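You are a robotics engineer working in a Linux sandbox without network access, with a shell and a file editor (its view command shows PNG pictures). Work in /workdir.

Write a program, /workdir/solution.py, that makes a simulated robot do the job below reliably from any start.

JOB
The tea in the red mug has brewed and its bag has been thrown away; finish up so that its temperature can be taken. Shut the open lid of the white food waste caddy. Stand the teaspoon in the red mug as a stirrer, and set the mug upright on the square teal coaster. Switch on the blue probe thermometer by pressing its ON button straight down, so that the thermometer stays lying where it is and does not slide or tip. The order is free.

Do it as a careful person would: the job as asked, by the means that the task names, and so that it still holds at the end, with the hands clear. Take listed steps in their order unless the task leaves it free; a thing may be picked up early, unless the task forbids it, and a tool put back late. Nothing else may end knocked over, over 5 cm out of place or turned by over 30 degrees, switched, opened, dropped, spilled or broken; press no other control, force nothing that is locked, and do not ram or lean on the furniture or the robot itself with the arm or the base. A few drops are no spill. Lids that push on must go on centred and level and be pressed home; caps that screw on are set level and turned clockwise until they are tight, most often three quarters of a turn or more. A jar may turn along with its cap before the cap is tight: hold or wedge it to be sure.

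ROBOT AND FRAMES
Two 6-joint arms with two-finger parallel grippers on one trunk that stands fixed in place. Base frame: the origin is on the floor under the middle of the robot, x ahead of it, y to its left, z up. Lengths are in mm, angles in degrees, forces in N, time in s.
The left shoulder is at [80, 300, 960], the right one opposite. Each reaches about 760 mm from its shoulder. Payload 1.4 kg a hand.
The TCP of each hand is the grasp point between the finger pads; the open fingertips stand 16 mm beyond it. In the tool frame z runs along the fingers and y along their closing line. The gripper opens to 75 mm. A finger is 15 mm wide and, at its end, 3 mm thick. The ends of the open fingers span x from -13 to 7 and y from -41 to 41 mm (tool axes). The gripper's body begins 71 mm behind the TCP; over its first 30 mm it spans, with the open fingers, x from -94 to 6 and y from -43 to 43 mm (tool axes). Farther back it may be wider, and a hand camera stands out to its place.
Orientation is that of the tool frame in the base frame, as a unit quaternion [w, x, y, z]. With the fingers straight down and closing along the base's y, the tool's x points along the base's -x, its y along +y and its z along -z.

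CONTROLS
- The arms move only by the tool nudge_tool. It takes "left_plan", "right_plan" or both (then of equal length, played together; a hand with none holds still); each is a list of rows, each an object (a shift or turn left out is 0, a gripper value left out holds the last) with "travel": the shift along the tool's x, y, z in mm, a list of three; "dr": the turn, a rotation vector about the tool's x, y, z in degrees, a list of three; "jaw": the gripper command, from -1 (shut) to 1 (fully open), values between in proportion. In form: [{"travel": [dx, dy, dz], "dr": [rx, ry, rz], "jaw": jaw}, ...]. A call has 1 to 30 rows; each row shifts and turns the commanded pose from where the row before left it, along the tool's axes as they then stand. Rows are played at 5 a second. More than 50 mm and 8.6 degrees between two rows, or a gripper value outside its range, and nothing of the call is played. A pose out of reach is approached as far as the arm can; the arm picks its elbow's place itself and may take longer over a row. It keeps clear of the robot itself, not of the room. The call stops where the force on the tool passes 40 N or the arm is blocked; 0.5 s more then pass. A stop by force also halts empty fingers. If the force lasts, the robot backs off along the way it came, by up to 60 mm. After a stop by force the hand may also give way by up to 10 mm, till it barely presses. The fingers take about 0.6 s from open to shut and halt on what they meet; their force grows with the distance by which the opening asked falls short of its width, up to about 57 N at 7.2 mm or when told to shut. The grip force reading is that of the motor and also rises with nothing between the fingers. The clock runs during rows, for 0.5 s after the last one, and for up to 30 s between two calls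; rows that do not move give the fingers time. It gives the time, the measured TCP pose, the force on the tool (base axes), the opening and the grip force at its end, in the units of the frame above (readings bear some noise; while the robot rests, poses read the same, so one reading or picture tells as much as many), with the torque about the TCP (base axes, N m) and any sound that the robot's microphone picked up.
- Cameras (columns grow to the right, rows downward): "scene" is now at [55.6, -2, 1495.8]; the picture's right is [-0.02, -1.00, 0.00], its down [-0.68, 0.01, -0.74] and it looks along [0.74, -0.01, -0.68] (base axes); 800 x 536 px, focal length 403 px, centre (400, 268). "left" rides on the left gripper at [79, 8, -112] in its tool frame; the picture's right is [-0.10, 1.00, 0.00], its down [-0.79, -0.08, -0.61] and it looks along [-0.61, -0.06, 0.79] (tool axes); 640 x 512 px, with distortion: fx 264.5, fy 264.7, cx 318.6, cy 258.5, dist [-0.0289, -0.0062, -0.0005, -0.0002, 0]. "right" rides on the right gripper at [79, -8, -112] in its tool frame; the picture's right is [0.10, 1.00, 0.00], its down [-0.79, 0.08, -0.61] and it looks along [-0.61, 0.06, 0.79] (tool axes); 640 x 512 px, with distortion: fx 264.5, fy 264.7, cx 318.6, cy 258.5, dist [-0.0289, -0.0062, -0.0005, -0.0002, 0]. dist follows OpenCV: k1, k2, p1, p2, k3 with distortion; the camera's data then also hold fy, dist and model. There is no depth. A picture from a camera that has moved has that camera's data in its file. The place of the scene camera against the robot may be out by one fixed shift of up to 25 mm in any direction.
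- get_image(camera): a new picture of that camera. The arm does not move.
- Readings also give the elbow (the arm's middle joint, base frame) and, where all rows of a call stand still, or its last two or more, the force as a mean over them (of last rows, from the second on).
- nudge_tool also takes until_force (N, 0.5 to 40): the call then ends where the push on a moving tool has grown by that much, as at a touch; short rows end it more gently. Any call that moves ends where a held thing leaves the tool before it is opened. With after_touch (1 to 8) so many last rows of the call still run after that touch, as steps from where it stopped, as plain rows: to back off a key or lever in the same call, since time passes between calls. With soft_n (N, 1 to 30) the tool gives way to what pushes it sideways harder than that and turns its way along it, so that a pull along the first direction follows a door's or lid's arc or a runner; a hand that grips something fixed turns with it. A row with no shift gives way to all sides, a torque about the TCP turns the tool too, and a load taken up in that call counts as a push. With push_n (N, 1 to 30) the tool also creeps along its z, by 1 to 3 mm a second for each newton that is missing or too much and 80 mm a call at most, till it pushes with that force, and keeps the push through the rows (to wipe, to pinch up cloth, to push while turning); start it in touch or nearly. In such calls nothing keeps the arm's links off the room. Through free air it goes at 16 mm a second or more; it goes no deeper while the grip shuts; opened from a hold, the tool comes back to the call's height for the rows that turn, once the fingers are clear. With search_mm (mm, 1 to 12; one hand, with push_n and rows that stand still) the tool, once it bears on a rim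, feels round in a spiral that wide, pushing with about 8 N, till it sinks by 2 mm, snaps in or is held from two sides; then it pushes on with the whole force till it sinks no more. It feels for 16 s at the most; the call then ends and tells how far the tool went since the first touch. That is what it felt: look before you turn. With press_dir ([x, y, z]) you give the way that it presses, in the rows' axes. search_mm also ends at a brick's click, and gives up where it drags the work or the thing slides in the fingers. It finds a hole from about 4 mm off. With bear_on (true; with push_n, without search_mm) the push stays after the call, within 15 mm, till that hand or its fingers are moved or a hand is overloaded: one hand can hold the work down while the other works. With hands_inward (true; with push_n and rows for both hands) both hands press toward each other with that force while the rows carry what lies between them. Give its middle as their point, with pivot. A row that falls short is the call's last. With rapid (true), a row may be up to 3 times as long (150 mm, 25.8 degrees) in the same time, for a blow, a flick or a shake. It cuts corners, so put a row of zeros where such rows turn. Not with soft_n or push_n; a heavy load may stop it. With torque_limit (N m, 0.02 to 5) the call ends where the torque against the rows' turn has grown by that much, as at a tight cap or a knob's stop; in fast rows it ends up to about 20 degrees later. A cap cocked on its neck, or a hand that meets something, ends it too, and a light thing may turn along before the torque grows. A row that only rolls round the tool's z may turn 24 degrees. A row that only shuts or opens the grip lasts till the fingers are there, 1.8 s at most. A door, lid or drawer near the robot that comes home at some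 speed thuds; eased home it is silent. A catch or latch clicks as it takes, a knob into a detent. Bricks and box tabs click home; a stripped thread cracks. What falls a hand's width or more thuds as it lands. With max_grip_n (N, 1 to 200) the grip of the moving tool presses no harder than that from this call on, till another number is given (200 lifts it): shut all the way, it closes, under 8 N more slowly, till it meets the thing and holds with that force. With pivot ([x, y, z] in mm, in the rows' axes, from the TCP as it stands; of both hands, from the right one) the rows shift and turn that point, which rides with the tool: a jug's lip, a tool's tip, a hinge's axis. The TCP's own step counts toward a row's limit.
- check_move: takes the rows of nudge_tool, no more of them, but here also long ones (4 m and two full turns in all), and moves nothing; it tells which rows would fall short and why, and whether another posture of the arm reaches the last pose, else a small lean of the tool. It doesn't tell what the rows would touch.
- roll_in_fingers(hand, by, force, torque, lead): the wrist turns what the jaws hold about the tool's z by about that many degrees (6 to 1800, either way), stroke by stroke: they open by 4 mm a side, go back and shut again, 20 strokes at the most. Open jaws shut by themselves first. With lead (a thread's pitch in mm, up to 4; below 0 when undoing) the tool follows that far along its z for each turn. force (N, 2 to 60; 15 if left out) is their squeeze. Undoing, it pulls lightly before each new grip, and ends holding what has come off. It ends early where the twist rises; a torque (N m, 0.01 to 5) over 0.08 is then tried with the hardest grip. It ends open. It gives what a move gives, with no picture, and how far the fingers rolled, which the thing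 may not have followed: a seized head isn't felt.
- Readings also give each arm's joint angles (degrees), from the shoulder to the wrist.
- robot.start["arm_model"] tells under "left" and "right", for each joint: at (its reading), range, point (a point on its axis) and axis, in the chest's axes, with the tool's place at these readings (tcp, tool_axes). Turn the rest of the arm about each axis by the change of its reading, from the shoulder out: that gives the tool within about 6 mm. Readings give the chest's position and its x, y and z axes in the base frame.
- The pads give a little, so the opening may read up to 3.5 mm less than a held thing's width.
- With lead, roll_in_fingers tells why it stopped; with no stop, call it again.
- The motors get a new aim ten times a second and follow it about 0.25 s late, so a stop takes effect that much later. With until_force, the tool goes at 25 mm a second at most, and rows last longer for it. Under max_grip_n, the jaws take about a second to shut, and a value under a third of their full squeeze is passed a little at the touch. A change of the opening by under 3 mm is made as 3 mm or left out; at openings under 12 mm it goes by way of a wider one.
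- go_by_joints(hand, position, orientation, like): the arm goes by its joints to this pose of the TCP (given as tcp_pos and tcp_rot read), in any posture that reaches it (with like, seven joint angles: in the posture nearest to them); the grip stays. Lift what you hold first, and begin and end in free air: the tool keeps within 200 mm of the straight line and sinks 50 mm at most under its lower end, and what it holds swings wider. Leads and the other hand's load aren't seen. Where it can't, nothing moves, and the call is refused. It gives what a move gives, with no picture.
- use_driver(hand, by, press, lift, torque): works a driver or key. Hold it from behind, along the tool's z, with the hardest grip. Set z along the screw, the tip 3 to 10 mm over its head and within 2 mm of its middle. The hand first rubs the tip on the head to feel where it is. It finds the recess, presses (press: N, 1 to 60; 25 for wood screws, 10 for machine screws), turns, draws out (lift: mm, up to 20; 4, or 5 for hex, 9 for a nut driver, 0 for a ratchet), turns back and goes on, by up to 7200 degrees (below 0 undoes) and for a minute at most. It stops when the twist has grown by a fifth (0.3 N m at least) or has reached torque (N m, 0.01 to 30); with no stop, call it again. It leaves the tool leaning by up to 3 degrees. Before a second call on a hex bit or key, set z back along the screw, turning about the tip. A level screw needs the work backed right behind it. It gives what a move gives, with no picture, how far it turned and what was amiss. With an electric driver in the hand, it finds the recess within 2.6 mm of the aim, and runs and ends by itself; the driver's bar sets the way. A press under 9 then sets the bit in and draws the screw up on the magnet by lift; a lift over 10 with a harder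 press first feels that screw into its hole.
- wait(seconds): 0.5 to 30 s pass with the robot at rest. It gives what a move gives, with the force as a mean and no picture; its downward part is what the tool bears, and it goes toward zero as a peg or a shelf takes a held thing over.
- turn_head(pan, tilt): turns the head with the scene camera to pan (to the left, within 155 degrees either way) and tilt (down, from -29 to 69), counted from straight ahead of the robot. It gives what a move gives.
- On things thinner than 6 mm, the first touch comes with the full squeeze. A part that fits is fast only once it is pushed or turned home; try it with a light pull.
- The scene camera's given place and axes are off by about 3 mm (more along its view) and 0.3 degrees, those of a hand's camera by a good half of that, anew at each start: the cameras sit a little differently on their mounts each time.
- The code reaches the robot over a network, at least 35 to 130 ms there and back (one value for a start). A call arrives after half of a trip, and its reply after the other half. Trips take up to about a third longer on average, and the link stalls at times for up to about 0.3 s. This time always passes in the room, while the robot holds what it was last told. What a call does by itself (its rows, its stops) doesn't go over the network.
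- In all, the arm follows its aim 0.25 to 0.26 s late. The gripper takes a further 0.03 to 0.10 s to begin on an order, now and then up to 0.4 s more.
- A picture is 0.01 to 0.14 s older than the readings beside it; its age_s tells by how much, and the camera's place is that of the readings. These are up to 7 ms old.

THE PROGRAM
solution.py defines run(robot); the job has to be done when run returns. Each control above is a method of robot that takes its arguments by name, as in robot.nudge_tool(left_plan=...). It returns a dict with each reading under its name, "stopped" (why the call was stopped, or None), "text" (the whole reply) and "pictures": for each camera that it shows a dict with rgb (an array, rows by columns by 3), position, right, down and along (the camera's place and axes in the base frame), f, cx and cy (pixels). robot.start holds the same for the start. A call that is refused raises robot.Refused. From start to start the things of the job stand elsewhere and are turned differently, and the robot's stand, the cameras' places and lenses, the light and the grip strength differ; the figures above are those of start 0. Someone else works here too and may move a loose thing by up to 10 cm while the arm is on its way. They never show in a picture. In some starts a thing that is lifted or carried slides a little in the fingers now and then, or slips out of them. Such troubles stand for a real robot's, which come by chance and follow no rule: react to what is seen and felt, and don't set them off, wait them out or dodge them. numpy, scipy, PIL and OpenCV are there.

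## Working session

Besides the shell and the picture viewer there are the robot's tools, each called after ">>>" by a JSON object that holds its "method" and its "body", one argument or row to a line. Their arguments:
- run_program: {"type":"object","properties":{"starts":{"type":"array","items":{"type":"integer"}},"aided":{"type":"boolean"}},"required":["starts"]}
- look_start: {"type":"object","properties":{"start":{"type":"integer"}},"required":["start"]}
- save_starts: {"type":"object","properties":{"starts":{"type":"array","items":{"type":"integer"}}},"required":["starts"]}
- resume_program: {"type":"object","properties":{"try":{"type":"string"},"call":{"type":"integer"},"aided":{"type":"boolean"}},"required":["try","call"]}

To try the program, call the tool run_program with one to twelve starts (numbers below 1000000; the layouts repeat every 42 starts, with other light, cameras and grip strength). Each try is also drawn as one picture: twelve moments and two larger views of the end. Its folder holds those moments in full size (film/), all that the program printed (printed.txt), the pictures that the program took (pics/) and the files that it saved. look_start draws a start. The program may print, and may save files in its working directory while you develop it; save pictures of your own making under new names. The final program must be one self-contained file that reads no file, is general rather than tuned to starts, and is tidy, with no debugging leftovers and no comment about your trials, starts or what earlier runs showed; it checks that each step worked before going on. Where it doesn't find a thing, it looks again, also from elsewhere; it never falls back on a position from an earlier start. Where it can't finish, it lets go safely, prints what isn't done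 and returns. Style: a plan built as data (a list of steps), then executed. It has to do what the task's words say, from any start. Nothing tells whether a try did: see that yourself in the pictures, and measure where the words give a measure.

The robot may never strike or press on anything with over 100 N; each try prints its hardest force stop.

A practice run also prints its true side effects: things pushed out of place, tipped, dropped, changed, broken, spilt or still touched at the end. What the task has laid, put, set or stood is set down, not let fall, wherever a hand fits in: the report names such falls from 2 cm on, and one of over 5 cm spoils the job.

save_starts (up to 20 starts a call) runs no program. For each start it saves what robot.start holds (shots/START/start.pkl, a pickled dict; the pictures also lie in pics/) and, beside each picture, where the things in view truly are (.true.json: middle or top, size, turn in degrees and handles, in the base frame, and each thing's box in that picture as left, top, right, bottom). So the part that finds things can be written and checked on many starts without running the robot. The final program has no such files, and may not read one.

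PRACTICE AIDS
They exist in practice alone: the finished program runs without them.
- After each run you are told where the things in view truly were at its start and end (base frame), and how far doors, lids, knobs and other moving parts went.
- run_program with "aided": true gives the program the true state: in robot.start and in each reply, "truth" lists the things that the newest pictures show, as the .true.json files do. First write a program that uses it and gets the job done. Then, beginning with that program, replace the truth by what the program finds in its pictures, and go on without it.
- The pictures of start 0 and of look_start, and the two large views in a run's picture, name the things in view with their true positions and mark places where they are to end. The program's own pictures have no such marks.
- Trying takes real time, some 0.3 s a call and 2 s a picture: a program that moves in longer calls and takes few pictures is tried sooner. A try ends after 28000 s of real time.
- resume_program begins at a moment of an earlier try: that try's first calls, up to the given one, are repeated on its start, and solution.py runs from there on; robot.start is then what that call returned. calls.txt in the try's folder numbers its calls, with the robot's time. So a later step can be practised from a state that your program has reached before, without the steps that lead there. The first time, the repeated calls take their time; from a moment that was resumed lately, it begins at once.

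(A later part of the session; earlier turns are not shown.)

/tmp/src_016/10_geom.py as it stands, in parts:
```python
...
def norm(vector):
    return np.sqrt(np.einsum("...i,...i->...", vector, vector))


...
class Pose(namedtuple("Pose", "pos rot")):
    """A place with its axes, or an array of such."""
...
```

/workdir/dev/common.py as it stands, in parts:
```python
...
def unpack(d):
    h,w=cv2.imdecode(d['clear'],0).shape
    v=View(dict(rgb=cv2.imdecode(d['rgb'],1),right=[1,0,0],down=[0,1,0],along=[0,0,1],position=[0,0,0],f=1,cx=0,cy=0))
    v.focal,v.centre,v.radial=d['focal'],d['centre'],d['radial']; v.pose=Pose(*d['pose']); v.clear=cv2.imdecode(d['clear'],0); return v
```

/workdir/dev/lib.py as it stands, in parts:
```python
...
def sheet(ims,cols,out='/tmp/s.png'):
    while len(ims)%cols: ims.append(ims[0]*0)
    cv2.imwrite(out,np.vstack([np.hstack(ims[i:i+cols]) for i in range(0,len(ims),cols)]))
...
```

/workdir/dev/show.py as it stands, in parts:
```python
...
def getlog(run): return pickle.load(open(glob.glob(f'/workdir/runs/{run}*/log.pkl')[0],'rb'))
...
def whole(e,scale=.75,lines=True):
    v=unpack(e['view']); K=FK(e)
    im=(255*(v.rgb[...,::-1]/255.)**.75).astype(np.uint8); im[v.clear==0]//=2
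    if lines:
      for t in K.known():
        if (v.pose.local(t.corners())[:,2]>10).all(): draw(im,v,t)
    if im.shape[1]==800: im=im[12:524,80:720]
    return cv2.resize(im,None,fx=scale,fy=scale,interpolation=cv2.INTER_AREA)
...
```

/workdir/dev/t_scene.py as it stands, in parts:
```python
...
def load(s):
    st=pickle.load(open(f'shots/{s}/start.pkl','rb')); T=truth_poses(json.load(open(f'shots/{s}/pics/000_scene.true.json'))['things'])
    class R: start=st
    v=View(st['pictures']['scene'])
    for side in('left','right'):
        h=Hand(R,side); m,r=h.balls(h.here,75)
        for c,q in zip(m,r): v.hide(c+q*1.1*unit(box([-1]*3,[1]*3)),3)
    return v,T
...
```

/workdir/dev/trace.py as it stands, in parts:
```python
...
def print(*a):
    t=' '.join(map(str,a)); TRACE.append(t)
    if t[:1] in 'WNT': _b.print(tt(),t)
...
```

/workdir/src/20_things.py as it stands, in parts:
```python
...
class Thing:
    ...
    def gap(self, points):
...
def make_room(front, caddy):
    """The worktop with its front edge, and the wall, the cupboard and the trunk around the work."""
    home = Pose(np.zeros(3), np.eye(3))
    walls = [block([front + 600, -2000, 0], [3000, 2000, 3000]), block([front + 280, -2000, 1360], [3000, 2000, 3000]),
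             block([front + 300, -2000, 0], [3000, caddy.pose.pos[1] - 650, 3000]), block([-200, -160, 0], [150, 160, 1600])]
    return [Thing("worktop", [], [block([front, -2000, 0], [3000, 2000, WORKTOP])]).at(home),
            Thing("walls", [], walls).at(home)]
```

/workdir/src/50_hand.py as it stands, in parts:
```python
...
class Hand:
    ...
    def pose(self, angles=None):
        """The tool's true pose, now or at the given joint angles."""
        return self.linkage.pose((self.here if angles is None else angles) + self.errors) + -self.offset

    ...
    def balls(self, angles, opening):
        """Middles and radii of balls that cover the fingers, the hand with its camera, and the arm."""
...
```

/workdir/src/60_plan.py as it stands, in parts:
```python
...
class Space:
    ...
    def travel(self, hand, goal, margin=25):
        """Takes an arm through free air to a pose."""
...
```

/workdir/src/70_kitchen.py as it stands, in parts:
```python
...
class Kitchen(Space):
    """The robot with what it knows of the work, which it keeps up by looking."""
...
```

```bash
cd /workdir && cat src/90*.py; cat dev/trace.py dev/common.py dev/x_aims.py dev/show.py dev/odd.py dev/sub.py
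```

```text
# ---------------------------------------------------------------- the steps

def arms_are_calibrated(kitchen):
    return len(kitchen.lookouts) == len(kitchen.hands)


def calibrate_arms(kitchen):
    for hand in kitchen.hands:
        if hand not in kitchen.lookouts:
            kitchen.calibrate(hand)


def worktop_is_surveyed(kitchen):
    return bool(kitchen.room)


def survey_worktop(kitchen):
    """Finds the larger things and the worktop's edge, and makes the cameras agree on them."""
    kitchen.robot.turn_head(pan=0, tilt=45)
    kitchen.front = front_edge(kitchen.scene())
    kitchen.glance(kitchen.scene(), ["mug", "caddy", "coaster", "thermometer"])
    kitchen.overview("mug", "caddy")
    kitchen.align(kitchen.scene())
    for thing in kitchen.things.values():
        thing.pose = None
    view = kitchen.scene()
    kitchen.front = front_edge(view) + 7
    kitchen.glance(view, VANTAGES)
    kitchen.overview("mug", "caddy")
    kitchen.room = make_room(kitchen.front, kitchen.things["caddy"])


def spoon_is_found(kitchen):
    return kitchen.spoon_found


def find_spoon(kitchen):
    kitchen.overview("spoon")
    view, spoon = kitchen.inspect("spoon"), kitchen.things["spoon"]
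    if refine(view, spoon, kitchen.others("spoon"), (0,), 4).support < 0.84 - 0.04 * kitchen.setbacks:
        kitchen.doubted["spoon"].append(spoon.pose)
        spoon.pose = None
        raise Trouble("what looked like the spoon does not from near by")
    kitchen.expect_stirrer(False)
    kitchen.spoon_found = True


def easiest(kitchen, tools, costs, touching):
    """The hand and the index of the cheapest among rows of tool poses, all of which it has to take."""
    totals = np.array([kitchen.strain(hand, tools, opening=0, touching=touching).max(axis=1) + costs
                       for hand in kitchen.hands])
    if not np.isfinite(totals).any():
        raise Trouble(f"cannot reach the {touching[0]}")
    side, index = np.unravel_index(totals.argmin(), totals.shape)
    return kitchen.hands[side], index


def hover_over(kitchen, spot, touching):
    """Brings shut fingertips, as upright as they can be, over a spot; gives the hand and its axes."""
    heading, pitch, roll = grid(range(-90, 91, 6), range(8, 100, 3), (-60, -30, 0, 30, 60))
    rot = aimed(heading, pitch, roll)[:, None]
    tools = Pose(spot - fingertip(rot) + np.outer([0, 26], UP), np.repeat(rot, 2, axis=1))
    hand, index = easiest(kitchen, tools, pitch / 8 + np.abs(roll) / 60, touching)
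    hand.set_jaws(0)
    kitchen.reach(hand, tools.pick((index, 1)))
    hand.way_out = 30 * UP
    return hand, rot[index, 0]


def press_down(hand, rot, spot, forces):
    """Sets the fingertips on a spot and presses straight down, harder and harder until just past a click."""
    tool = Pose(spot - fingertip(rot), rot)
    hand.heard = ""
    for height in (10, 3):
        hand.go(tool + height * UP, step=4)
        hand.settle(tool + height * UP)
    hand.go(tool + -1 * UP, step=2)
    for force in forces:
        clicked = "click" in hand.heard
        hand.exert(-force * UP)
        if clicked:
            break
    hand.leave()


def lid_is_shut(kitchen):
    kitchen.overview("caddy")
    view, caddy, lid = kitchen.inspect("caddy"), kitchen.things["caddy"], kitchen.things["lid"]
    angle, support = lid_opening(view, lid, caddy)
    if support < 0.4:
        raise Trouble("cannot make out the lid")
    kitchen.lid_angle, lid.pose = angle, caddy.pose @ lid_pose(angle)
    return angle < 1.5


def pull_lid(kitchen):
    """Lays the shut fingers over the lid's tab and draws it down along its arc."""
    caddy, lid = kitchen.things["caddy"], kitchen.things["lid"]
    angles = np.linspace(kitchen.lid_angle, 0, int(kitchen.lid_angle / 8) + 2)
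    heading, pitch = grid(range(-40, 41, 4), range(70, 120, 2))
    rot = aimed(heading[:, None], pitch[:, None] - 0.3 * (LID_OPEN - angles))
    arcs = Pose((caddy.pose @ lid_pose(angles)).carry([LID_TAB])[:, 0] - apply(rot, [9, 0, 4]), rot)
    above = np.outer(angles == angles[0], 14 * UP)
    hand, index = easiest(kitchen, arcs + above, pitch / 5 + np.abs(heading) / 40, ["lid", "caddy"])
    arc, back = arcs.pick(index), -along(heading[index])
    hand.set_jaws(0)
    kitchen.reach(hand, arc.pick(0) + (60 * back + 14 * UP))
    hand.settle(arc.pick(0) + (60 * back + 14 * UP), within=3)
    view = hand.look()
    fix = snap(view, search(view, lid, [caddy], (0,), 18, 3, range(-12, 13, 3)), [caddy], [4, 4, 4, 0.3, 0.3, 0.3])
    if fix.support < 0.45:
        raise Trouble("the lid is not where it was")
    arc, hand.way_out = arc + (fix.pose.pos - lid.pose.pos), 45 * back + 20 * UP
    hand.go(arc.pick(0) + 14 * UP, step=10)
    hand.settle(arc.pick(0) + 14 * UP, within=2.5, tries=3)
    hand.go(arc.pick(0), step=4)
    hand.exert(-3 * UP)
    legs = [straight(arc.pick(i - 1), arc.pick(i), 6 if angles[i] > 12 else 2) for i in range(1, len(angles))]
    hand.follow(hand.angles(joined(legs)))
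    hand.leave()


def shut_lid(kitchen):
    if kitchen.lid_angle > 12:
        pull_lid(kitchen)
    else:
        top = kitchen.things["lid"].pose.carry([LID_TOP])[0]
        press_down(*hover_over(kitchen, top, ["lid"]), top, [2, 4, 7])


def mug_is_on_coaster(kitchen):
    kitchen.overview("mug", "coaster")
    mug, coaster = kitchen.things["mug"], kitchen.things["coaster"]
    if apart(mug.pose, coaster.pose) > 60:
        kitchen.inspect("coaster")
    view = kitchen.inspect("mug")
    if apart(mug.pose, coaster.pose) < 60:
        pose = kitchen.spot(view, "coaster")
        if pose is not None:
            kitchen.note("coaster", pose, view)
    if apart(mug.pose, coaster.pose) < min(10 + kitchen.shortfall + 3 * kitchen.setbacks + 10 * kitchen.stirred, 24):
        return True
    kitchen.find_handle(view)
    return False


def move_mug(kitchen):
    """Sets the mug on the coaster's middle, or a little short of it if the arms reach no farther."""
    mug, coaster, handling = kitchen.things["mug"], kitchen.things["coaster"], mug_handling()
    x, y, _ = coaster.pose.pos
    for shortfall in (0, 8, 16):
        goals = lying(x - shortfall, y, np.arange(0, 360, 7.5), WORKTOP + COASTER_HEIGHT)
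        goals = goals.pick(kitchen.room_for(mug, goals, but=["coaster"]) > 8)
        move = first_move(kitchen, mug, handling, goals, np.tile(16 * UP, (len(goals.pos), 1)))
        if move:
            kitchen.shortfall = shortfall
            break
    make_move(kitchen, mug, handling, move, coaster)


def stirrer_is_seen(kitchen):
    """Whether the head, or a hand from one of two places, sees the spoon's handle stand in the mug."""
    kitchen.overview("mug")
    places = []
    for near in (False, True, True):
        view = kitchen.inspect("mug", avoid=places) if near else kitchen.scene()
        pose = kitchen.spot(view, "mug")
        if pose is not None and stirrer_support(view, kitchen.things["spoon"], pose) > 0.5:
            return True
        places.append(view.pose.pos)
    return False


def spoon_is_in_mug(kitchen):
    spoon = kitchen.things["spoon"]
    if spoon.pose is None or spoon.pose.tilt > 40 or kitchen.setbacks > 2:
        kitchen.expect_stirrer(True)
        if stirrer_is_seen(kitchen):
            return True
    find_spoon(kitchen)
    return False


def move_spoon(kitchen):
    """Stands the spoon on the mug's floor, bowl down."""
    spoon, mug, handling = kitchen.things["spoon"], kitchen.things["mug"], spoon_handling()
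    heading, lean = grid(range(-90, 91, 10), (-24, -16, -8, 0, 8, 16, 24))
    rot = aimed(heading, 90 - lean) @ aimed(180, 0).T
    aside = 43 * np.tan(np.radians(lean))[:, None] * along(heading)
    goals = Pose(mug.pose.pos + MUG_FLOOR * UP - aside - apply(rot, SPOON_TIP), rot)
    make_move(kitchen, spoon, handling, first_move(kitchen, spoon, handling, goals, aside + 104 * UP), mug)


def thermometer_is_on(kitchen):
    return kitchen.switched_on


def press_button(kitchen):
    kitchen.overview("thermometer")
    kitchen.inspect("thermometer")
    thermometer = kitchen.things["thermometer"]
    hand, rot = hover_over(kitchen, thermometer.pose.carry([BUTTON])[0], ["thermometer", "worktop"])
    kitchen.track(hand, "thermometer")
    try:
        press_down(hand, rot, thermometer.pose.carry([BUTTON])[0], [2, 4, 6, 8, 10, 13, 16, 20, 25])
    finally:
        kitchen.switched_on = "click" in hand.heard


# ---------------------------------------------------------------- the plan

# A step's check looks whether its goal holds; until it does, the action is taken, so many times at the most.
Step = namedtuple("Step", "goal check action tries")

PREPARATION = [
    Step("calibrate the arms", arms_are_calibrated, calibrate_arms, 3),
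    Step("survey the worktop", worktop_is_surveyed, survey_worktop, 3),
]
JOB = [
    Step("shut the caddy's lid", lid_is_shut, shut_lid, 5),
    Step("find the teaspoon", spoon_is_found, find_spoon, 4),
    Step("set the mug on the coaster", mug_is_on_coaster, move_mug, 7),
    Step("stand the teaspoon in the mug", spoon_is_in_mug, move_spoon, 8),
    Step("switch on the thermometer", thermometer_is_on, press_button, 4),
]


def withdraw(kitchen):
    """Sets down whatever is still held, and takes both arms out of the way."""
    for _ in range(3):
        try:
            for hand in kitchen.hands:
                if hand.load and not hand.slipped:
                    lowest = hand.load[0].at(hand.pose() @ hand.load[1]).corners()[:, 2].min()
                    hand.go(hand.pose() + (WORKTOP - lowest) * UP, step=5, force=np.zeros(3))
                if hand.load:
                    let_go(hand, 32, 55 * UP)
                hand.leave()
            return kitchen.park()
        except Trouble as trouble:
            print(f"While withdrawing: {trouble}")


def carry_out(kitchen, step):
    """Takes a step until its check holds. It gives up early on a trouble that keeps coming back."""
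    kitchen.setbacks, troubles = 0, []
    for remaining in range(step.tries, -1, -1):
        try:
            if step.check(kitchen):
                return True
            if remaining:
                step.action(kitchen)
        except Trouble as trouble:
            print(f"While trying to {step.goal}: {trouble}")
            kitchen.setbacks += 1
            troubles.append(str(trouble))
            withdraw(kitchen)
            if troubles.count(troubles[-1]) == 4:
                break
    return False


def work_is_undisturbed(kitchen):
    """Whether a last look from the head finds the things where they were left."""
    before = {name: kitchen.things[name].pose for name in ("mug", "coaster", "caddy")}
    missing = kitchen.glance(kitchen.scene(), before)
    return "mug" not in missing and all(kitchen.things[name].pose is pose for name, pose in before.items())


def run(robot):
    kitchen, undone = Kitchen(robot), JOB
    if all(carry_out(kitchen, step) for step in PREPARATION):
        for _ in range(2):
            undone = [step for step in JOB if not carry_out(kitchen, step)]
            withdraw(kitchen)
            if not undone and work_is_undisturbed(kitchen):
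                break
    print("Not done: " + "; ".join(step.goal for step in undone) if undone else "The job is done.")
import builtins as _b
TRACE=[]
def print(*a):
    t=' '.join(map(str,a)); TRACE.append(t)
    if t[:1] in 'WNT': _b.print(tt(),t)
import time; T0=time.time(); LOG=[]; NOW={'T':{}, 't':0}
def tt(): return f"{NOW['t']:4.0f}"
class Spy:
    def __init__(s,r): s.r=r; s.start=r.start; s.Refused=r.Refused
    def __getattr__(s,n):
        f=getattr(s.r,n)
        def g(**k):
            o=f(**k); NOW['t']=o.get('t',NOW['t'])
            if o.get('truth'): NOW['T']={**NOW['T'],**truth_poses(o['truth'])}
            if o.get('heard'): print(tt(),'  heard',o['heard'])
            return o
        return g
def err(name,pose):
    T=NOW['T'].get(name)
    if pose is None or T is None: return ''
    y=wrap(pose.yaw-T[2]); y=wrap(4*y)/4 if name=='coaster' else y
    return f"err {(pose.pos-[T[0],T[1],T[3]]).round().astype(int).tolist()} yaw {y:.0f} tilt {pose.tilt:.0f}/{T[4]:.0f}"
import sys as _s
def keep(cam,view,hand=None):
    f=_s._getframe(2); K=NOW['K']
    LOG.append(dict(cam=cam,why=f.f_code.co_name,name=f.f_locals.get('name'),view=pack(view),T=dict(NOW['T']),t=NOW['t'],front=K.front,
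      poses={n:t.pose and tuple(t.pose) for n,t in K.things.items()},here=hand and hand.here,tool=hand and tuple(hand.pose()),load=hand and hand.load and hand.load[0].name))
_look=Hand.look
def look(s): v=_look(s); keep(s.side,v,s); return v
Hand.look=look
_scene=Kitchen.scene
def scene(s): v=_scene(s); keep('scene',v); return v
Kitchen.scene=scene
_init=Kitchen.__init__
def init(s,r): _init(s,r); NOW['K']=s
Kitchen.__init__=init
_bf=best_fit
def best_fit(fits):
    f=_bf(fits); NOW['sup']=f.support; return f
_note=Kitchen.note
def note(s,name,pose,view,hand=None):
    b=s.things[name].pose; _note(s,name,pose,view,hand); why=_s._getframe(1).f_code.co_name
    if s.room: print(tt(),f"  #{len(LOG)-1} {why} {name} {hand.side[0] if hand else 'S'} sup {NOW['sup']:.2f} dz {pose.pos[2]-s.things[name].pose.pos[2]:.0f} moved {apart(b,pose) if b else 0:.0f}",err(name,s.things[name].pose))
Kitchen.note=note
_al=Kitchen.align
def align(s,v):
    o=[h.offset for h in s.hands]; _al(s,v); print(tt(),'align',s.scene_shift,[a-h.offset for a,h in zip(o,s.hands)],[h.errors[3:] for h in s.hands])
Kitchen.align=align
_fm=first_move
def first_move(K,thing,*a):
    r=_fm(K,thing,*a)
    if r is None: print(tt(),'NOPLAN',thing.name); return r
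    hand,grasp,place,entry,final=r; A=thing.pose@grasp.tool; B=place@grasp.tool
    print(tt(),f"MOVE {thing.name} {hand.side} at {grasp.tool.pos.round()} p{180-A.tilt:.0f} open {grasp.opening} lifts {grasp.lifts} -> {place.pos.round()} yaw {place.yaw:.0f} p{180-B.tilt:.0f} final {final}"); return r
_snap=snap
def snap(*a,**k):
    f=_snap(*a,**k); NOW['sup']=f.support; NOW['snap']=max(f.support,NOW.get('snap',0))
    if _s._getframe(1).f_code.co_name=='pull_lid': print(tt(),f"  #{len(LOG)-1} lid track {f.support:.2f}",f.pose.pos-NOW['K'].things['lid'].pose.pos)
    return f
_rf=refine
def refine(*a):
    f=_rf(*a); NOW['sup']=f.support; return f
_ea=easiest
def easiest(K,tools,*a):
    h,i=_ea(K,tools,*a); print(tt(),'EASIEST',a[1],h.side,'p%.0f'%(180-tools.pick((i,0)).tilt)); return h,i
_ch=check_hold
def check_hold(hand,H):
    th,h0=hand.load; NOW['snap']=0; _ch(hand,H); d=h0.undone()@hand.load[1]
    print(tt(),f"  #{len(LOG)-1} hold w {hand.opening} sup {NOW['snap']:.2f} shift {d.pos.round()} turn {to_vector(d.rot).round()} z {th.pose.pos[2]:.0f}",err(th.name,th.pose))
_lo=lid_opening
def lid_opening(*a):
    r=_lo(*a); print(tt(),f"  lid {r[0]:.1f} sup {r[1]:.2f} true {NOW['T'].get('lid')}"); return r
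_pd=press_down
def press_down(hand,rot,*a):
    _pd(hand,rot,*a); print(tt(),'PRESSED',hand.side,'p%.0f'%(180-Pose(0,rot).tilt),NOW.get('F'))
_ex=Hand.exert
def exert(s,force,rows=2):
    _ex(s,force,rows)
    if force.any(): NOW['F']=force[2]
Hand.exert=exert
_sa=stirrer_support
def stirrer_support(*a):
    r=_sa(*a); print(tt(),f"  #{len(LOG)-1} stirrer {r:.2f}"); return r
_fh=Kitchen.find_handle
def find_handle(s,v):
    _fh(s,v); print(tt(),'  handle',err('mug',s.things['mug'].pose))
Kitchen.find_handle=find_handle
_run=run
def run(robot):
    if robot.start.get('truth'): NOW['T']=truth_poses(robot.start['truth'])
    try: _run(Spy(robot))
    finally: print(tt(),'END',len(LOG),'cpu %.0f real %.0f'%(time.process_time(),time.time()-T0)); pickle.dump(LOG,open('log.pkl','wb')); open('trace.txt','w').write('\n'.join(TRACE)+'\n')

import pickle
np.set_printoptions(precision=1,suppress=True,linewidth=160)
def truth_poses(truth):
    out={}
    for t in truth:
        n=t['name']; c=np.array(t['centre'],float)
        if n=='mug':
            c=c-19.5*along(t['yaw']); out['mug']=(c[0],c[1],t['yaw'],t['foot_top_z'][0],t['tilt'])
        if n=='probe thermometer': c=c-57.5*along(t['yaw'])
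        if n in('coaster','teaspoon','probe thermometer'):
            out[{'teaspoon':'spoon','probe thermometer':'thermometer'}.get(n,n)]=(c[0],c[1],t['yaw'],t['foot_top_z'][0],t['tilt'])
        if n=='food waste caddy': out['caddy']=(c[0],c[1],t['yaw']+90,t['foot_top_z'][0],t['tilt'])
        if n=='caddy lid': out['lid']=t['now']; out.setdefault('caddy',(t['pivot'][0]-30,t['pivot'][1],0,900,0))
    return out
def pack(view):
    d={k:v for k,v in view.__dict__.items() if k in('focal','centre','radial')}
    d['pose']=tuple(view.pose); d['rgb']=cv2.imencode('.png',view.rgb)[1]; d['clear']=cv2.imencode('.png',view.clear)[1]; return d
def unpack(d):
    h,w=cv2.imdecode(d['clear'],0).shape
    v=View(dict(rgb=cv2.imdecode(d['rgb'],1),right=[1,0,0],down=[0,1,0],along=[0,0,1],position=[0,0,0],f=1,cx=0,cy=0))
    v.focal,v.centre,v.radial=d['focal'],d['centre'],d['radial']; v.pose=Pose(*d['pose']); v.clear=cv2.imdecode(d['clear'],0); return v
AIMS=[]
_play=Hand.play
def play(s,aims):
    rec=dict(side=s.side,t=NOW['t'],n=len(LOG),here=s.here,aim=s.aim,aims=aims,errors=s.errors,offset=s.offset,opening=s.opening,why=[f.name for f in __import__('traceback').extract_stack()[-5:-1]]); AIMS.append(rec)
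    try: _play(s,aims)
    finally: rec['after']=s.here; pickle.dump(AIMS,open('aims.pkl','wb'))
Hand.play=play
# show.py run idx[:name] ...  -> whole pictures with the believed things drawn
exec(open('/workdir/dev/lib.py').read())
def getlog(run): return pickle.load(open(glob.glob(f'/workdir/runs/{run}*/log.pkl')[0],'rb'))
class FK(Kitchen):
    def __init__(s,e):
        Space.__init__(s); s.front=e['front']; s.lid_angle=75
        for n,p in e['poses'].items():
            if n in s.things: s.things[n].pose=p and Pose(*p)
        if s.front and s.things['caddy'].pose is not None: s.room=make_room(s.front,s.things['caddy'])
def whole(e,scale=.75,lines=True):
    v=unpack(e['view']); K=FK(e)
    im=(255*(v.rgb[...,::-1]/255.)**.75).astype(np.uint8); im[v.clear==0]//=2
    if lines:
      for t in K.known():
        if (v.pose.local(t.corners())[:,2]>10).all(): draw(im,v,t)
    if im.shape[1]==800: im=im[12:524,80:720]
    return cv2.resize(im,None,fx=scale,fy=scale,interpolation=cv2.INTER_AREA)
if __name__=='__main__' and len(sys.argv)>2:
    ims=[]
    for a in sys.argv[1:]:
        if '_' in a: L=getlog(a); continue
        ims.append(label(whole(L[int(a)]),a+' '+L[int(a)]['why']))
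    sheet(ims,min(4,len(ims)))
# odd.py RUNPREFIX -> the trace lines that look out of the ordinary
import sys,glob,re
for d in sorted(sum([glob.glob(f'/workdir/runs/{a}*') for a in sys.argv[1:]],[])):
    try: L=open(d+'/trace.txt').read().splitlines()
    except OSError: print(d,'no trace'); continue
    mv=' '.join(m[1][0]+m[2][0].upper()+m[3]+('' if m[4]=='True' else 'drag') for l in L for m in [re.search(r'MOVE (\w+) (\w+) at .* (p\d+) open \d+ lifts (\w+)',l)] if m)
    print('==',d.split('/')[-1],mv,'|',' '.join(l.split()[-1] for l in L if 'stirrer' in l),'|',' '.join(' '.join(l.split()[2:]) for l in L if 'PRESSED' in l),'|',L[-1].strip())
    for l in L:
        m=re.search(r'err \[(-?\d+), (-?\d+), (-?\d+)\] yaw (-?\d+) tilt (\d+)/(\d+)',l); odd=l[:1] in 'WN'
        if m:
            x,y,z,yaw,a,b=map(int,m.groups()); up=a>40
            odd|=max(abs(x),abs(y))>10 or (not up and (abs(yaw)>14 and 'inspect mug' not in l and 'glance mug' not in l or max(a,b)>7)) or (up and abs(a-b)>5)
        s=re.search(r'sup (\d\.\d+)',l)
        if s and float(s[1])<.66 and 'hold' not in l: odd=True
        if 'glance' in l: odd=True
        m=re.search(r'lid (-?[\d.]+) sup \S+ true (-?[\d.]+)',l)
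        if m and (abs(float(m[1])-float(m[2]))>2.5 or 1<float(m[2])<70): odd=True
        if odd: print(l)
def sub(p,*pairs):
    s=open('/workdir/'+p).read()
    for a,b in zip(pairs[::2],pairs[1::2]):
        assert s.count(a)==1,(p,a,s.count(a))
        s=s.replace(a,b)
    open('/workdir/'+p,'w').write(s)
```

```bash
cd /workdir && cat /tmp/a.py; echo ------; cat dev/lib.py; echo -----; ls runs/019_start47 runs/020_start47 runs/021_start47; sed -n 100,114p runs/019_start47/calls.txt | cut -c1-400; cat runs/019_start47/trace.txt | head -70
```

```text
exec(open('/workdir/dev/show.py').read().split("if __name__")[0])
L=getlog('019_start47'); e=L[37]
st=pickle.load(open('shots/5/start.pkl','rb'))
class R: start=st
K=Kitchen(R)
for n,p in e['poses'].items(): K.things[n].pose=p and Pose(*p)
K.front=e['front']; K.room=make_room(K.front,K.things['caddy']); h=K.hands[0]; h.opening=30
h.errors=np.array([0,0,0,-1.8,-.5,-2.1]); h.offset=h.linkage.pose(e['here']+h.errors).pos-e['tool'][0]; print(h.offset)
a,b=L[37]['here'],L[38]['here']
for s in np.linspace(0,1,11):
    q=a+s*(b-a); m,r=h.balls(q,30)
    g=np.minimum(K.things['caddy'].gap(m),K.things['lid'].gap(m))-r
    print('%.1f'%s,h.pose(q).pos,g.argmin(),'%.0f'%g.min(),m[g.argmin()])
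print(K.things['lid'].pose.pos, K.things['caddy'].pose.pos, K.things['lid'].pose.tilt)
share=np.linspace(0,1,30)[:,None]; path=(a+share*(b-a))[None]
g=K.clearance(h,path)[0]; print(g.round()); print(K.tightness(h,path,25))
pl=h.pose(path).pos[0]; print((g[-1]-4+.1*norm(pl-pl[-1])).round())
print(h.linkage.limits.T, h.linkage.slack(path[0]).round())
------
import glob,pickle,json,sys,time
for f in sorted(glob.glob('/workdir/src/*.py')): exec(compile(open(f).read(),f,'exec'))
exec(open('/workdir/dev/common.py').read())
MAKE=dict(mug=make_mug,coaster=make_coaster,thermometer=make_thermometer,spoon=make_spoon,caddy=make_caddy,lid=make_lid)
def draw(im,view,thing,col=(0,255,255),s=1,off=(0,0)):
    eye=thing.pose.local(view.pose.pos)
    for p in thing.parts:
        for e in p.outline(eye):
            q=(view.project(thing.pose.carry(e))+.5-off)*s-.5
            if np.abs(q).max()<5000: cv2.line(im,tuple((q[0]*16).astype(int)),tuple((q[1]*16).astype(int)),col,1,cv2.LINE_AA,4)
def crop(view,thing,size=380,others=(),gamma=.7,pad=1.25,lines=True):
    q=view.project(thing.corners()); q=np.clip(q,-50,850); c=(q.min(0)+q.max(0))/2; r=(q.max(0)-q.min(0)).max()/2*pad; s=size/(2*r); off=c-r
    M=np.array([[s,0,(.5-off[0])*s-.5],[0,s,(.5-off[1])*s-.5]])
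    im=cv2.warpAffine((255*(view.rgb[...,::-1]/255.)**gamma).astype(np.uint8),M,(size,size),flags=cv2.INTER_CUBIC)
    if lines: draw(im,view,thing,(0,255,255),s,off)
    for o in others: draw(im,view,o,(255,0,255),s,off)
    return im
def sheet(ims,cols,out='/tmp/s.png'):
    while len(ims)%cols: ims.append(ims[0]*0)
    cv2.imwrite(out,np.vstack([np.hstack(ims[i:i+cols]) for i in range(0,len(ims),cols)]))
def label(im,t): cv2.putText(im,t,(3,13),0,.42,(0,255,0)); return im
def dots(view,thing,others=(),size=380,pad=1.15):
    q=view.project(thing.corners()); q=np.clip(q,-50,850); c=(q.min(0)+q.max(0))/2; r=(q.max(0)-q.min(0)).max()/2*pad; s=size/(2*r); off=c-r
    im=crop(view,thing,size,pad=pad,lines=False); line=contour(view,thing,others)
    for p,v in zip(line.pixels,clarity(view,line.pixels,line) if len(line.pixels) else []):
        cv2.circle(im,tuple((((p+.5-off)*s-.5)*16).astype(int)),24,(0,int(255*v),int(255*(1-v*v))),-1,cv2.LINE_AA,4)
    return im
-----
runs/019_start47:
calls.txt
film
film.png
log.pkl
pics
printed.txt
solution.py
trace.txt

runs/020_start47:
calls.txt
film
film.png
out.pkl
pics
printed.txt
solution.py

runs/021_start47:
aims.pkl
calls.txt
film
film.png
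log.pkl
pics
printed.txt
solution.py
trace.txt
100 218.8 s nudge_tool
101 220.2 s nudge_tool
102 222.3 s nudge_tool
103 227.6 s nudge_tool
104 227.7 s get_image
105 233.2 s nudge_tool
106 233.3 s get_image
107 237.7 s nudge_tool
108 237.8 s get_image
109 244.7 s nudge_tool
110 246.8 s nudge_tool
111 246.9 s get_image
112 248.9 s nudge_tool
113 250.1 s nudge_tool
114 251.4 s nudge_tool
  31 align [-13.3  -2.    4.8] [array([0.1, 2.3, 3.5]), array([ 1.5, -1.9,  2.2])] [array([-1.8, -0.5, -2.1]), array([-0.6, -1.2,  0.7])]
  62   #13 inspect caddy r sup 0.83 dz 4 moved 7 err [1, 0, 0] yaw 1 tilt 0/0
  62   lid 76.1 sup 0.72 true 75.0
  62 EASIEST ['lid', 'caddy'] left p90
  75   #14 lid track 0.78 [-6.   5.3  2.4]
  87   heard thud
 105   #16 inspect caddy r sup 0.79 dz -3 moved 7 err [5, 6, 0] yaw 3 tilt 0/0
 105   lid 0.9 sup 0.80 true -0.0
 117   #18 inspect spoon l sup 1.00 dz 2 moved 57 err [0, 3, 0] yaw 0 tilt 0/0
 121   #19 inspect spoon l sup 0.98 dz 2 moved 1 err [-1, 2, 0] yaw -0 tilt 0/0
 132   #21 inspect coaster r sup 0.97 dz -1 moved 2 err [2, 0, 0] yaw 1 tilt 0/0
 134   #22 inspect mug r sup 0.76 dz 2 moved 3 err [3, 3, 0] yaw 0 tilt 0/0
 134   handle err [3, 3, 0] yaw -1 tilt 0/0
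 134 MOVE mug right at [-2. 34. 83.] p58 open 32 lifts True -> [ 607. -207.  906.] yaw -150 p58 final True
 140   #23 track mug r sup 0.80 dz 1 moved 2 err [2, 2, 0] yaw -1 tilt 0/0
 154   #24 hold w 8.2 sup 0.89 shift [-4. -1. -2.] turn [ 0. -0.  1.] z 916 err [4, 0, 8] yaw -0 tilt 1/4
 160   #25 hold w 8.2 sup 0.88 shift [-1.  0. -0.] turn [ 0. -1. -0.] z 921 err [6, -1, 6] yaw -1 tilt 2/4
 181   #28 inspect mug r sup 0.76 dz -1 moved 5 err [3, 1, 0] yaw -0 tilt 0/0
 181   #28 mug_is_on_coaster coaster S sup 0.97 dz -2 moved 4 err [2, 2, 0] yaw 1 tilt 0/0
 192   #30 inspect spoon l sup 0.99 dz -0 moved 1 err [-1, 3, 0] yaw -0 tilt 0/0
 192 MOVE spoon left at [-47.   0.  16.] p10 open 30 lifts True -> [422. 150. 900.] yaw -80 p10 final False
 199   #31 track spoon l sup 0.86 dz -1 moved 1 err [-1, 3, 0] yaw -0 tilt 0/0
 209   #32 hold w 11.6 sup 0.00 shift [0. 0. 0.] turn [0. 0. 0.] z 926 err [-2, 5, -1] yaw -0 tilt 0/1
 213   #33 hold w 11.6 sup 0.00 shift [0. 0. 0.] turn [0. 0. 0.] z 926 err [0, 7, -1] yaw 0 tilt 1/1
 233   #36 inspect spoon l sup 0.99 dz -0 moved 3 err [0, 4, 0] yaw -0 tilt 0/0
 233 MOVE spoon left at [-49.   0.  16.] p28 open 30 lifts True -> [ 613. -204.  976.] yaw -60 p86 final True
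 238   #37 track mug l sup 0.77 dz 2 moved 6 err [3, -5, 0] yaw -0 tilt 0/0
 247   #38 track spoon l sup 0.98 dz -1 moved 2 err [1, 5, 0] yaw 0 tilt 0/0
 257   #39 hold w 11.6 sup 0.97 shift [ 4. -1.  1.] turn [-0. -1. -0.] z 928 err [0, 2, 0] yaw -0 tilt 1/0
 266   #40 hold w 11.9 sup 0.96 shift [ 1.  0. -2.] turn [ 0.  0. -0.] z 1086 err [7, 1, 66] yaw 1 tilt 115/114
 287   #43 stirrer 0.15
 294   #44 inspect mug r sup 0.79 dz -1 moved 4 err [3, -2, 0] yaw 0 tilt 0/0
 294   #44 stirrer 0.66
 309   #46 inspect thermometer r sup 0.95 dz -1 moved 1 err [2, 0, 0] yaw 0 tilt 0/0
 309 EASIEST ['thermometer', 'worktop'] right p8
 313   #47 track thermometer r sup 0.99 dz -0 moved 1 err [2, -1, 0] yaw 0 tilt 0/0
 319   heard click
 324 PRESSED right p8 -4.0
The job is done.
 327 END 49 cpu 58 real 817
```

```bash
cd /workdir && cat > /tmp/b.py <<'E'
exec(open('/workdir/dev/show.py').read().split("if __name__")[0])
L=getlog('021_start47'); A=pickle.load(open('runs/021_start47/aims.pkl','rb'))
print(open('runs/021_start47/trace.txt').read()[-700:])
for r in A[-8:]: print(r['side'],r['t'],r['n'],len(r['aims']),r['why'],r['here'],r['after'])
st=pickle.load(open('shots/5/start.pkl','rb'))
class R: start=st
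K=Kitchen(R); e=L[37]
for n,p in e['poses'].items(): K.things[n].pose=p and Pose(*p)
K.front=e['front']; K.room=make_room(K.front,K.things['caddy']); h=K.hands[0]; h.opening=30
r=[r for r in A if r['n']==38 and 'travel' in r['why']][0]
h.errors,h.offset=r['errors'],r['offset']
for q in r['aims']:
    m,rr=h.balls(q,30)
    g=np.minimum(K.things['caddy'].gap(m),K.things['lid'].gap(m))-rr
    print(q,h.pose(q).pos,g.argmin(),'%.0f'%g.min(),m[g.argmin()])
print(K.things['caddy'].pose.pos,K.things['caddy'].pose.yaw, e['T']['caddy'])
E
python3 /tmp/b.py
```

```text
0] yaw 0 tilt 0/0
 207   #31 hold w 11.6 sup 0.00 shift [0. 0. 0.] turn [0. 0. 0.] z 927 err [-3, 2, -1] yaw -0 tilt 0/1
 211   #32 hold w 11.6 sup 0.00 shift [0. 0. 0.] turn [0. 0. 0.] z 926 err [1, 6, -1] yaw -0 tilt 0/1
 231   #35 inspect spoon l sup 0.97 dz -0 moved 4 err [0, 2, 0] yaw -0 tilt 0/0
 231 MOVE spoon left at [-49.   0.  16.] p28 open 30 lifts True -> [ 610. -202.  976.] yaw -60 p86 final True
 236   #36 track mug l sup 0.78 dz 2 moved 8 err [3, -5, 0] yaw -0 tilt 0/0
 245   #37 track spoon l sup 0.99 dz -2 moved 2 err [2, 3, 0] yaw 1 tilt 0/0
 260   #38 hold w 11.6 sup 0.95 shift [ 4. -1. -0.] turn [-0. -1. -1.] z 925 err [1, 1, 0] yaw 0 tilt 1/1
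 260 END 39 cpu 41 real 579

left 247.8 38 1 ['make_move', 'pick_up', 'settle', 'follow'] [  1.7  18.2  93.4  66.4  28.4 -97.4] [  1.8  18.1  93.3  66.5  28.  -97.5]
left 248.8 38 1 ['make_move', 'pick_up', 'settle', 'follow'] [  1.8  18.1  93.3  66.5  28.  -97.5] [  1.8  18.   92.9  66.8  28.1 -97. ]
left 249.9 38 1 ['make_move', 'pick_up', 'settle', 'follow'] [  1.8  18.   92.9  66.8  28.1 -97. ] [  1.8  17.9  92.6  66.5  28.3 -97.3]
left 250.9 38 1 ['make_move', 'pick_up', 'settle', 'follow'] [  1.8  17.9  92.6  66.5  28.3 -97.3] [  1.7  17.8  92.6  66.6  28.3 -97.3]
left 252.0 38 2 ['make_move', 'pick_up', 'go', 'follow'] [  1.7  17.8  92.6  66.6  28.3 -97.3] [  1.5  18.6  93.3  65.3  28.3 -97.5]
left 253.2 38 2 ['make_move', 'pick_up', 'exert', 'exert'] [  1.5  18.6  93.3  65.3  28.3 -97.5] [  1.5  18.6  93.3  65.3  28.2 -97.6]
left 256.0 38 4 ['make_move', 'pick_up', 'exert', 'exert'] [  1.5  18.6  93.4  65.5  28.1 -97.8] [  1.4  18.6  93.7  64.8  28.8 -98. ]
left 257.6 38 6 ['make_move', 'pick_up', 'go', 'follow'] [  1.4  18.6  93.7  64.8  28.8 -98. ] [  1.2  16.6  89.6  71.1  28.1 -97.9]Traceback (most recent call last):
  File "/tmp/b.py", line 10, in <module>
    r=[r for r in A if r['n']==38 and 'travel' in r['why']][0]
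      ~~~~~~~~~~~~~~~~~~~~~~~~~~~~~~~~~~~~~~~~~~~~~~~~~~~~~^^^
IndexError: list index out of range
```

```bash
cd /workdir && sed -i "s/e=L\[37\]/e=L[36]/; s/r\['n'\]==38 and/r['n']==37 and/; /print(open/d; /A\[-8:\]/d" /tmp/b.py && python3 /tmp/b.py
```

```text
[-23.9  37.1  30.   65.3  42.3  31.4] [ 517.5   -5.4 1098.6] 10 74 [ 523.1   65.8 1155.9]
[-24.   35.4  30.8  65.7  41.8  28.7] [ 509.8   -4.  1108.2] 10 80 [ 515.    68.  1164.6]
[-24.2  33.4  31.7  65.9  41.2  25.5] [ 501.3   -2.2 1118.8] 10 86 [ 506.    70.8 1174. ]
[-24.3  31.2  32.9  66.1  40.5  21.8] [ 492.3    0.  1129.8] 10 93 [ 496.2   74.2 1183.5]
[-24.4  29.   34.2  66.3  39.9  17.8] [ 482.6    3.1 1140.1] 10 102 [ 485.8   78.4 1192.3]
[-24.2  26.7  35.7  66.6  39.2  13.5] [ 473.4    7.9 1149.4] 3 109 [ 486.1   57.1 1188.8]
[-23.8  24.4  37.3  67.   38.6   8.8] [ 464.6   14.2 1157. ] 3 114 [ 476.9   64.8 1194.6]
[-23.5  22.2  39.2  67.4  38.    4. ] [ 454.9   19.2 1162.6] 3 121 [ 466.9   71.4 1198.3]
[-23.1  20.1  41.2  67.9  37.4  -1.1] [ 445.9   24.9 1166.1] 4 124 [ 478.1   73.6 1228.9]
[-22.5  18.2  43.4  68.5  36.8  -6.3] [ 437.8   31.2 1167.2] 4 125 [ 471.8   83.3 1226.2]
[-21.8  16.5  45.7  69.   36.3 -11.6] [ 430.8   37.9 1166. ] 12 126 [ 465.5  114.8 1242.5]
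[-20.9  15.   48.2  69.7  35.9 -17. ] [ 425.    45.1 1162.4] 12 125 [ 461.2  126.1 1233.8]
[-19.8  13.7  50.8  70.3  35.5 -22.5] [ 420.6   52.8 1156.6] 12 124 [ 457.5  137.9 1222.7]
[-18.6  12.7  53.5  71.   35.1 -28. ] [ 417.5   60.9 1148.7] 12 123 [ 454.   150.2 1209.2]
[-17.3  11.9  56.3  71.6  34.7 -33.6] [ 415.6   69.6 1138.9] 12 117 [ 450.7  163.  1193.9]
[-15.8  11.3  59.1  72.2  34.3 -39.1] [ 414.8   78.8 1127.4] 12 113 [ 447.1  176.1 1177. ]
[-14.2  11.   62.   72.7  33.9 -44.6] [ 414.8   88.5 1114.5] 12 110 [ 443.1  189.4 1159.1]
[-12.6  10.9  64.9  73.2  33.5 -50. ] [ 415.5   98.8 1100.3] 13 103 [ 457.5  171.3 1177.4]
[-10.9  11.2  67.8  73.6  33.1 -55.3] [ 417.1  109.4 1083.6] 13 93 [ 460.2  187.1 1154.9]
[ -9.1  12.2  70.6  73.9  32.6 -60.5] [ 419.8  120.4 1062.1] 13 86 [ 463.2  203.  1127.4]
[ -7.3  12.6  73.4  74.1  32.1 -65.5] [ 420.5  132.  1045.8] 13 87 [ 461.9  219.4 1106. ]
[ -5.6  13.1  76.   74.3  31.6 -70.3] [ 420.8  143.7 1029.5] 13 93 [ 459.1  235.5 1085. ]
[ -3.9  13.6  78.6  74.3  31.1 -74.9] [ 420.6  155.3 1013.3] 13 105 [ 454.8  250.8 1065. ]
[ -2.3  14.2  80.9  74.2  30.5 -79.2] [420.1 166.6 997.7] 13 117 [ 449.7  265.2 1046.4]
[ -0.7  14.8  83.1  73.8  30.  -83.1] [420.  177.3 983.1] 13 122 [ 444.4  278.3 1029.7]
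[  0.7  15.4  85.1  73.5  29.4 -86.7] [418.8 187.3 969.5] 13 128 [ 438.3  290.  1014.6]
[  1.9  15.9  86.8  73.4  28.9 -89.9] [416.8 196.2 957.3] 8 132 [435.2 243.2 997. ]
[  3.   16.4  88.3  73.2  28.5 -92.6] [414.6 203.8 946.9] 8 135 [432.3 251.9 985.7]
[  3.8  16.8  89.4  73.   28.1 -94.8] [412.6 210.  938.4] 11 137 [ 429.   269.8 1005.9]
[662.2 210.9 900. ] 3.3623367636236954 (np.float64(660.0), np.float64(200.0), 0.0, 900.0, 0)
```

```bash
cd /workdir && cat > /tmp/c.py <<'E'
exec(open('/workdir/dev/show.py').read().split("if __name__")[0])
L=getlog('019_start47'); e=L[37]
st=pickle.load(open('shots/5/start.pkl','rb'))
class R: start=st
K=Kitchen(R)
for n,p in e['poses'].items(): K.things[n].pose=p and Pose(*p)
K.front=e['front']; K.room=make_room(K.front,K.things['caddy']); h=K.hands[0]; h.opening=30
h.errors=np.array([0,0,0,-1.8,-.5,-2.1]); h.offset=h.linkage.pose(e['here']+h.errors).pos-e['tool'][0]
print(h.linkage.limits.T)
print({n:(t.pose and t.pose.pos) for n,t in K.things.items()})
a,b=L[37]['here'],L[38]['here']
out=[]
h.follow=lambda p: out.append(p)
for seed in range(40):
    K.dice=np.random.default_rng(seed); h.here=a
    K.travel(h,h.pose(b)); p=out[-1]
    m,r=h.balls(p,30); g=np.minimum(K.things['caddy'].gap(m),K.things['lid'].gap(m))-r
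    i,j=np.unravel_index(g.argmin(),g.shape)
    print(seed,len(p),'%.0f'%norm(np.diff(h.pose(p).pos,axis=0)).sum(),'gap %.0f ball %d row %d'%(g.min(),j,i),m[i,j],'elbow min %.0f'%p[:,2].min(),'yaw max %.0f'%p[:,4].max())
E
python3 /tmp/c.py; cat runs/019_start47/printed.txt | tail -20; ls runs/019_start47/film
```

```text
[[-173.   -88.    10.   -74.2  -88.  -118. ]
 [ 148.   118.   161.2  101.8   88.   118. ]]
{'mug': array([ 613.8, -205. ,  906. ]), 'caddy': array([664.6, 206.3, 900. ]), 'lid': array([ 694.6,  207.7, 1118. ]), 'coaster': array([ 608.1, -203.7,  900. ]), 'thermometer': array([ 450.3, -282.4,  900. ]), 'spoon': array([420.6, 146.6, 900. ])}
0 29 302 gap 38 ball 12 row 8 [ 540.6  110.5 1059.7] elbow min 28 yaw max 42
1 29 403 gap 64 ball 10 row 0 [ 533.2   68.1 1151.3] elbow min 27 yaw max 43
2 29 290 gap 35 ball 12 row 9 [ 523.9  152.1 1139.6] elbow min 27 yaw max 42
3 29 438 gap 27 ball 1 row 9 [ 538.9  167.2 1140.5] elbow min 27 yaw max 42
4 29 349 gap 41 ball 13 row 18 [ 512.1  179.3 1123.9] elbow min 26 yaw max 42
5 29 317 gap 65 ball 18 row 0 [ 497.2  108.7 1200.4] elbow min 28 yaw max 42
6 29 324 gap 38 ball 12 row 6 [ 541.3  125.6 1188.3] elbow min 27 yaw max 42
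7 29 303 gap 41 ball 12 row 9 [ 514.3  159.2 1136.4] elbow min 27 yaw max 42
8 29 288 gap 34 ball 12 row 10 [ 525.5  147.9 1128.6] elbow min 27 yaw max 45
9 29 310 gap 43 ball 18 row 10 [ 493.6  149.4 1114. ] elbow min 28 yaw max 45
10 29 374 gap 62 ball 10 row 1 [ 529.7   76.8 1156. ] elbow min 27 yaw max 42
11 29 331 gap 28 ball 4 row 13 [ 530.5  174.9 1138.9] elbow min 26 yaw max 41
12 29 388 gap 65 ball 10 row 0 [ 530.8   69.6 1147.4] elbow min 27 yaw max 42
13 29 307 gap 40 ball 12 row 10 [ 520.8  161.4 1159.1] elbow min 27 yaw max 42
14 29 326 gap 27 ball 12 row 15 [ 526.6  178.9 1137.8] elbow min 27 yaw max 43
15 29 371 gap 41 ball 4 row 6 [ 547.6  115.4 1200.5] elbow min 27 yaw max 42
16 29 343 gap 62 ball 18 row 1 [ 498.7  104.3 1188.3] elbow min 28 yaw max 47
17 29 283 gap 33 ball 12 row 9 [ 528.5  145.6 1124. ] elbow min 28 yaw max 45
18 29 290 gap 32 ball 12 row 6 [ 544.7  120.  1118.6] elbow min 28 yaw max 43
19 29 285 gap 26 ball 12 row 10 [ 541.   153.5 1093.1] elbow min 26 yaw max 43
20 29 546 gap 67 ball 10 row 0 [ 532.4   64.4 1152.6] elbow min 26 yaw max 42
21 29 329 gap 56 ball 12 row 6 [ 526.   101.9 1183.3] elbow min 27 yaw max 42
22 29 315 gap 29 ball 12 row 7 [ 534.7  151.9 1097.6] elbow min 27 yaw max 42
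23 29 317 gap 27 ball 12 row 13 [ 530.4  153.8 1129.2] elbow min 27 yaw max 42
24 29 372 gap 28 ball 9 row 17 [ 528.4  229.5 1136.6] elbow min 27 yaw max 42
25 29 342 gap 65 ball 18 row 0 [ 497.2  107.  1198.4] elbow min 28 yaw max 47
26 29 306 gap 29 ball 12 row 12 [ 525.9  180.5 1146.1] elbow min 27 yaw max 42
27 29 356 gap 38 ball 12 row 6 [ 545.7  128.  1205.1] elbow min 27 yaw max 42
28 29 381 gap 65 ball 10 row 0 [ 532.2   67.4 1146.8] elbow min 27 yaw max 43
29 29 420 gap 71 ball 10 row 0 [ 528.2   62.5 1148.7] elbow min 26 yaw max 42
30 29 355 gap 42 ball 4 row 13 [ 519.5  168.5 1151.1] elbow min 27 yaw max 42
31 29 300 gap 37 ball 12 row 8 [ 522.3  148.6 1132.5] elbow min 27 yaw max 42
32 29 284 gap 30 ball 12 row 9 [ 550.6  104.8 1106.5] elbow min 27 yaw max 44
33 29 311 gap 43 ball 12 row 12 [ 535.8  107.7 1061.6] elbow min 28 yaw max 46
34 29 463 gap 45 ball 9 row 19 [ 511.   214.7 1128.6] elbow min 26 yaw max 42
35 29 294 gap 35 ball 12 row 6 [ 543.8  108.9 1095.6] elbow min 28 yaw max 42
36 29 319 gap 26 ball 4 row 9 [ 535.8  161.3 1144.1] elbow min 27 yaw max 42
37 29 375 gap 37 ball 4 row 6 [ 550.6  124.5 1201.4] elbow min 26 yaw max 43
38 29 427 gap 46 ball 3 row 5 [ 539.5   93.4 1187.5] elbow min 26 yaw max 42
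39 29 308 gap 40 ball 18 row 7 [ 498.8  145.2 1132.1] elbow min 27 yaw max 42
 327 The job is done.
00_0s.png
01_27s.png
02_36s.png
03_75s.png
04_98s.png
05_121s.png
06_150s.png
07_176s.png
08_213s.png
09_266s.png
10_304s.png
11_327s.png
```

```bash
cd /workdir && cat > /tmp/d.py <<'E'
exec(open('/workdir/dev/show.py').read().split("if __name__")[0])
L=getlog('019_start47')
print([(i,e['cam'][0],e['why'],int(e['t'])) for i,e in enumerate(L) if i>32])
ims=[]
for i in (35,41):
    v=unpack(L[i]['view']); im=(255*(v.rgb[...,::-1]/255.)**.6).astype(np.uint8)
    im=cv2.resize(im,None,fx=2,fy=2,interpolation=cv2.INTER_CUBIC)
    c,_=cv2.findContours(cv2.resize(1-v.clear,None,fx=2,fy=2,interpolation=0),cv2.RETR_LIST,cv2.CHAIN_APPROX_NONE); cv2.drawContours(im,c,-1,(0,255,255),1)
    ims.append(im[150:900,300:1300])
for i in (37,38): ims.append(cv2.resize(whole(L[i],1),(1000,750)))
sheet([cv2.resize(i,None,fx=.8,fy=.8,interpolation=cv2.INTER_AREA) for i in ims],2)
E
python3 /tmp/d.py
```

```text
[(33, 'l', 'check_hold', 213), (34, 's', 'make_move', 213), (35, 's', 'views', 227), (36, 'l', 'inspect', 233), (37, 'l', 'track', 237), (38, 'l', 'track', 246), (39, 'l', 'check_hold', 256), (40, 'l', 'check_hold', 265), (41, 's', 'make_move', 265), (42, 's', 'views', 286), (43, 's', 'stirrer_is_seen', 286), (44, 'r', 'inspect', 294), (45, 's', 'views', 303), (46, 'r', 'inspect', 309), (47, 'r', 'track', 313), (48, 's', 'work_is_undisturbed', 326)]
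```

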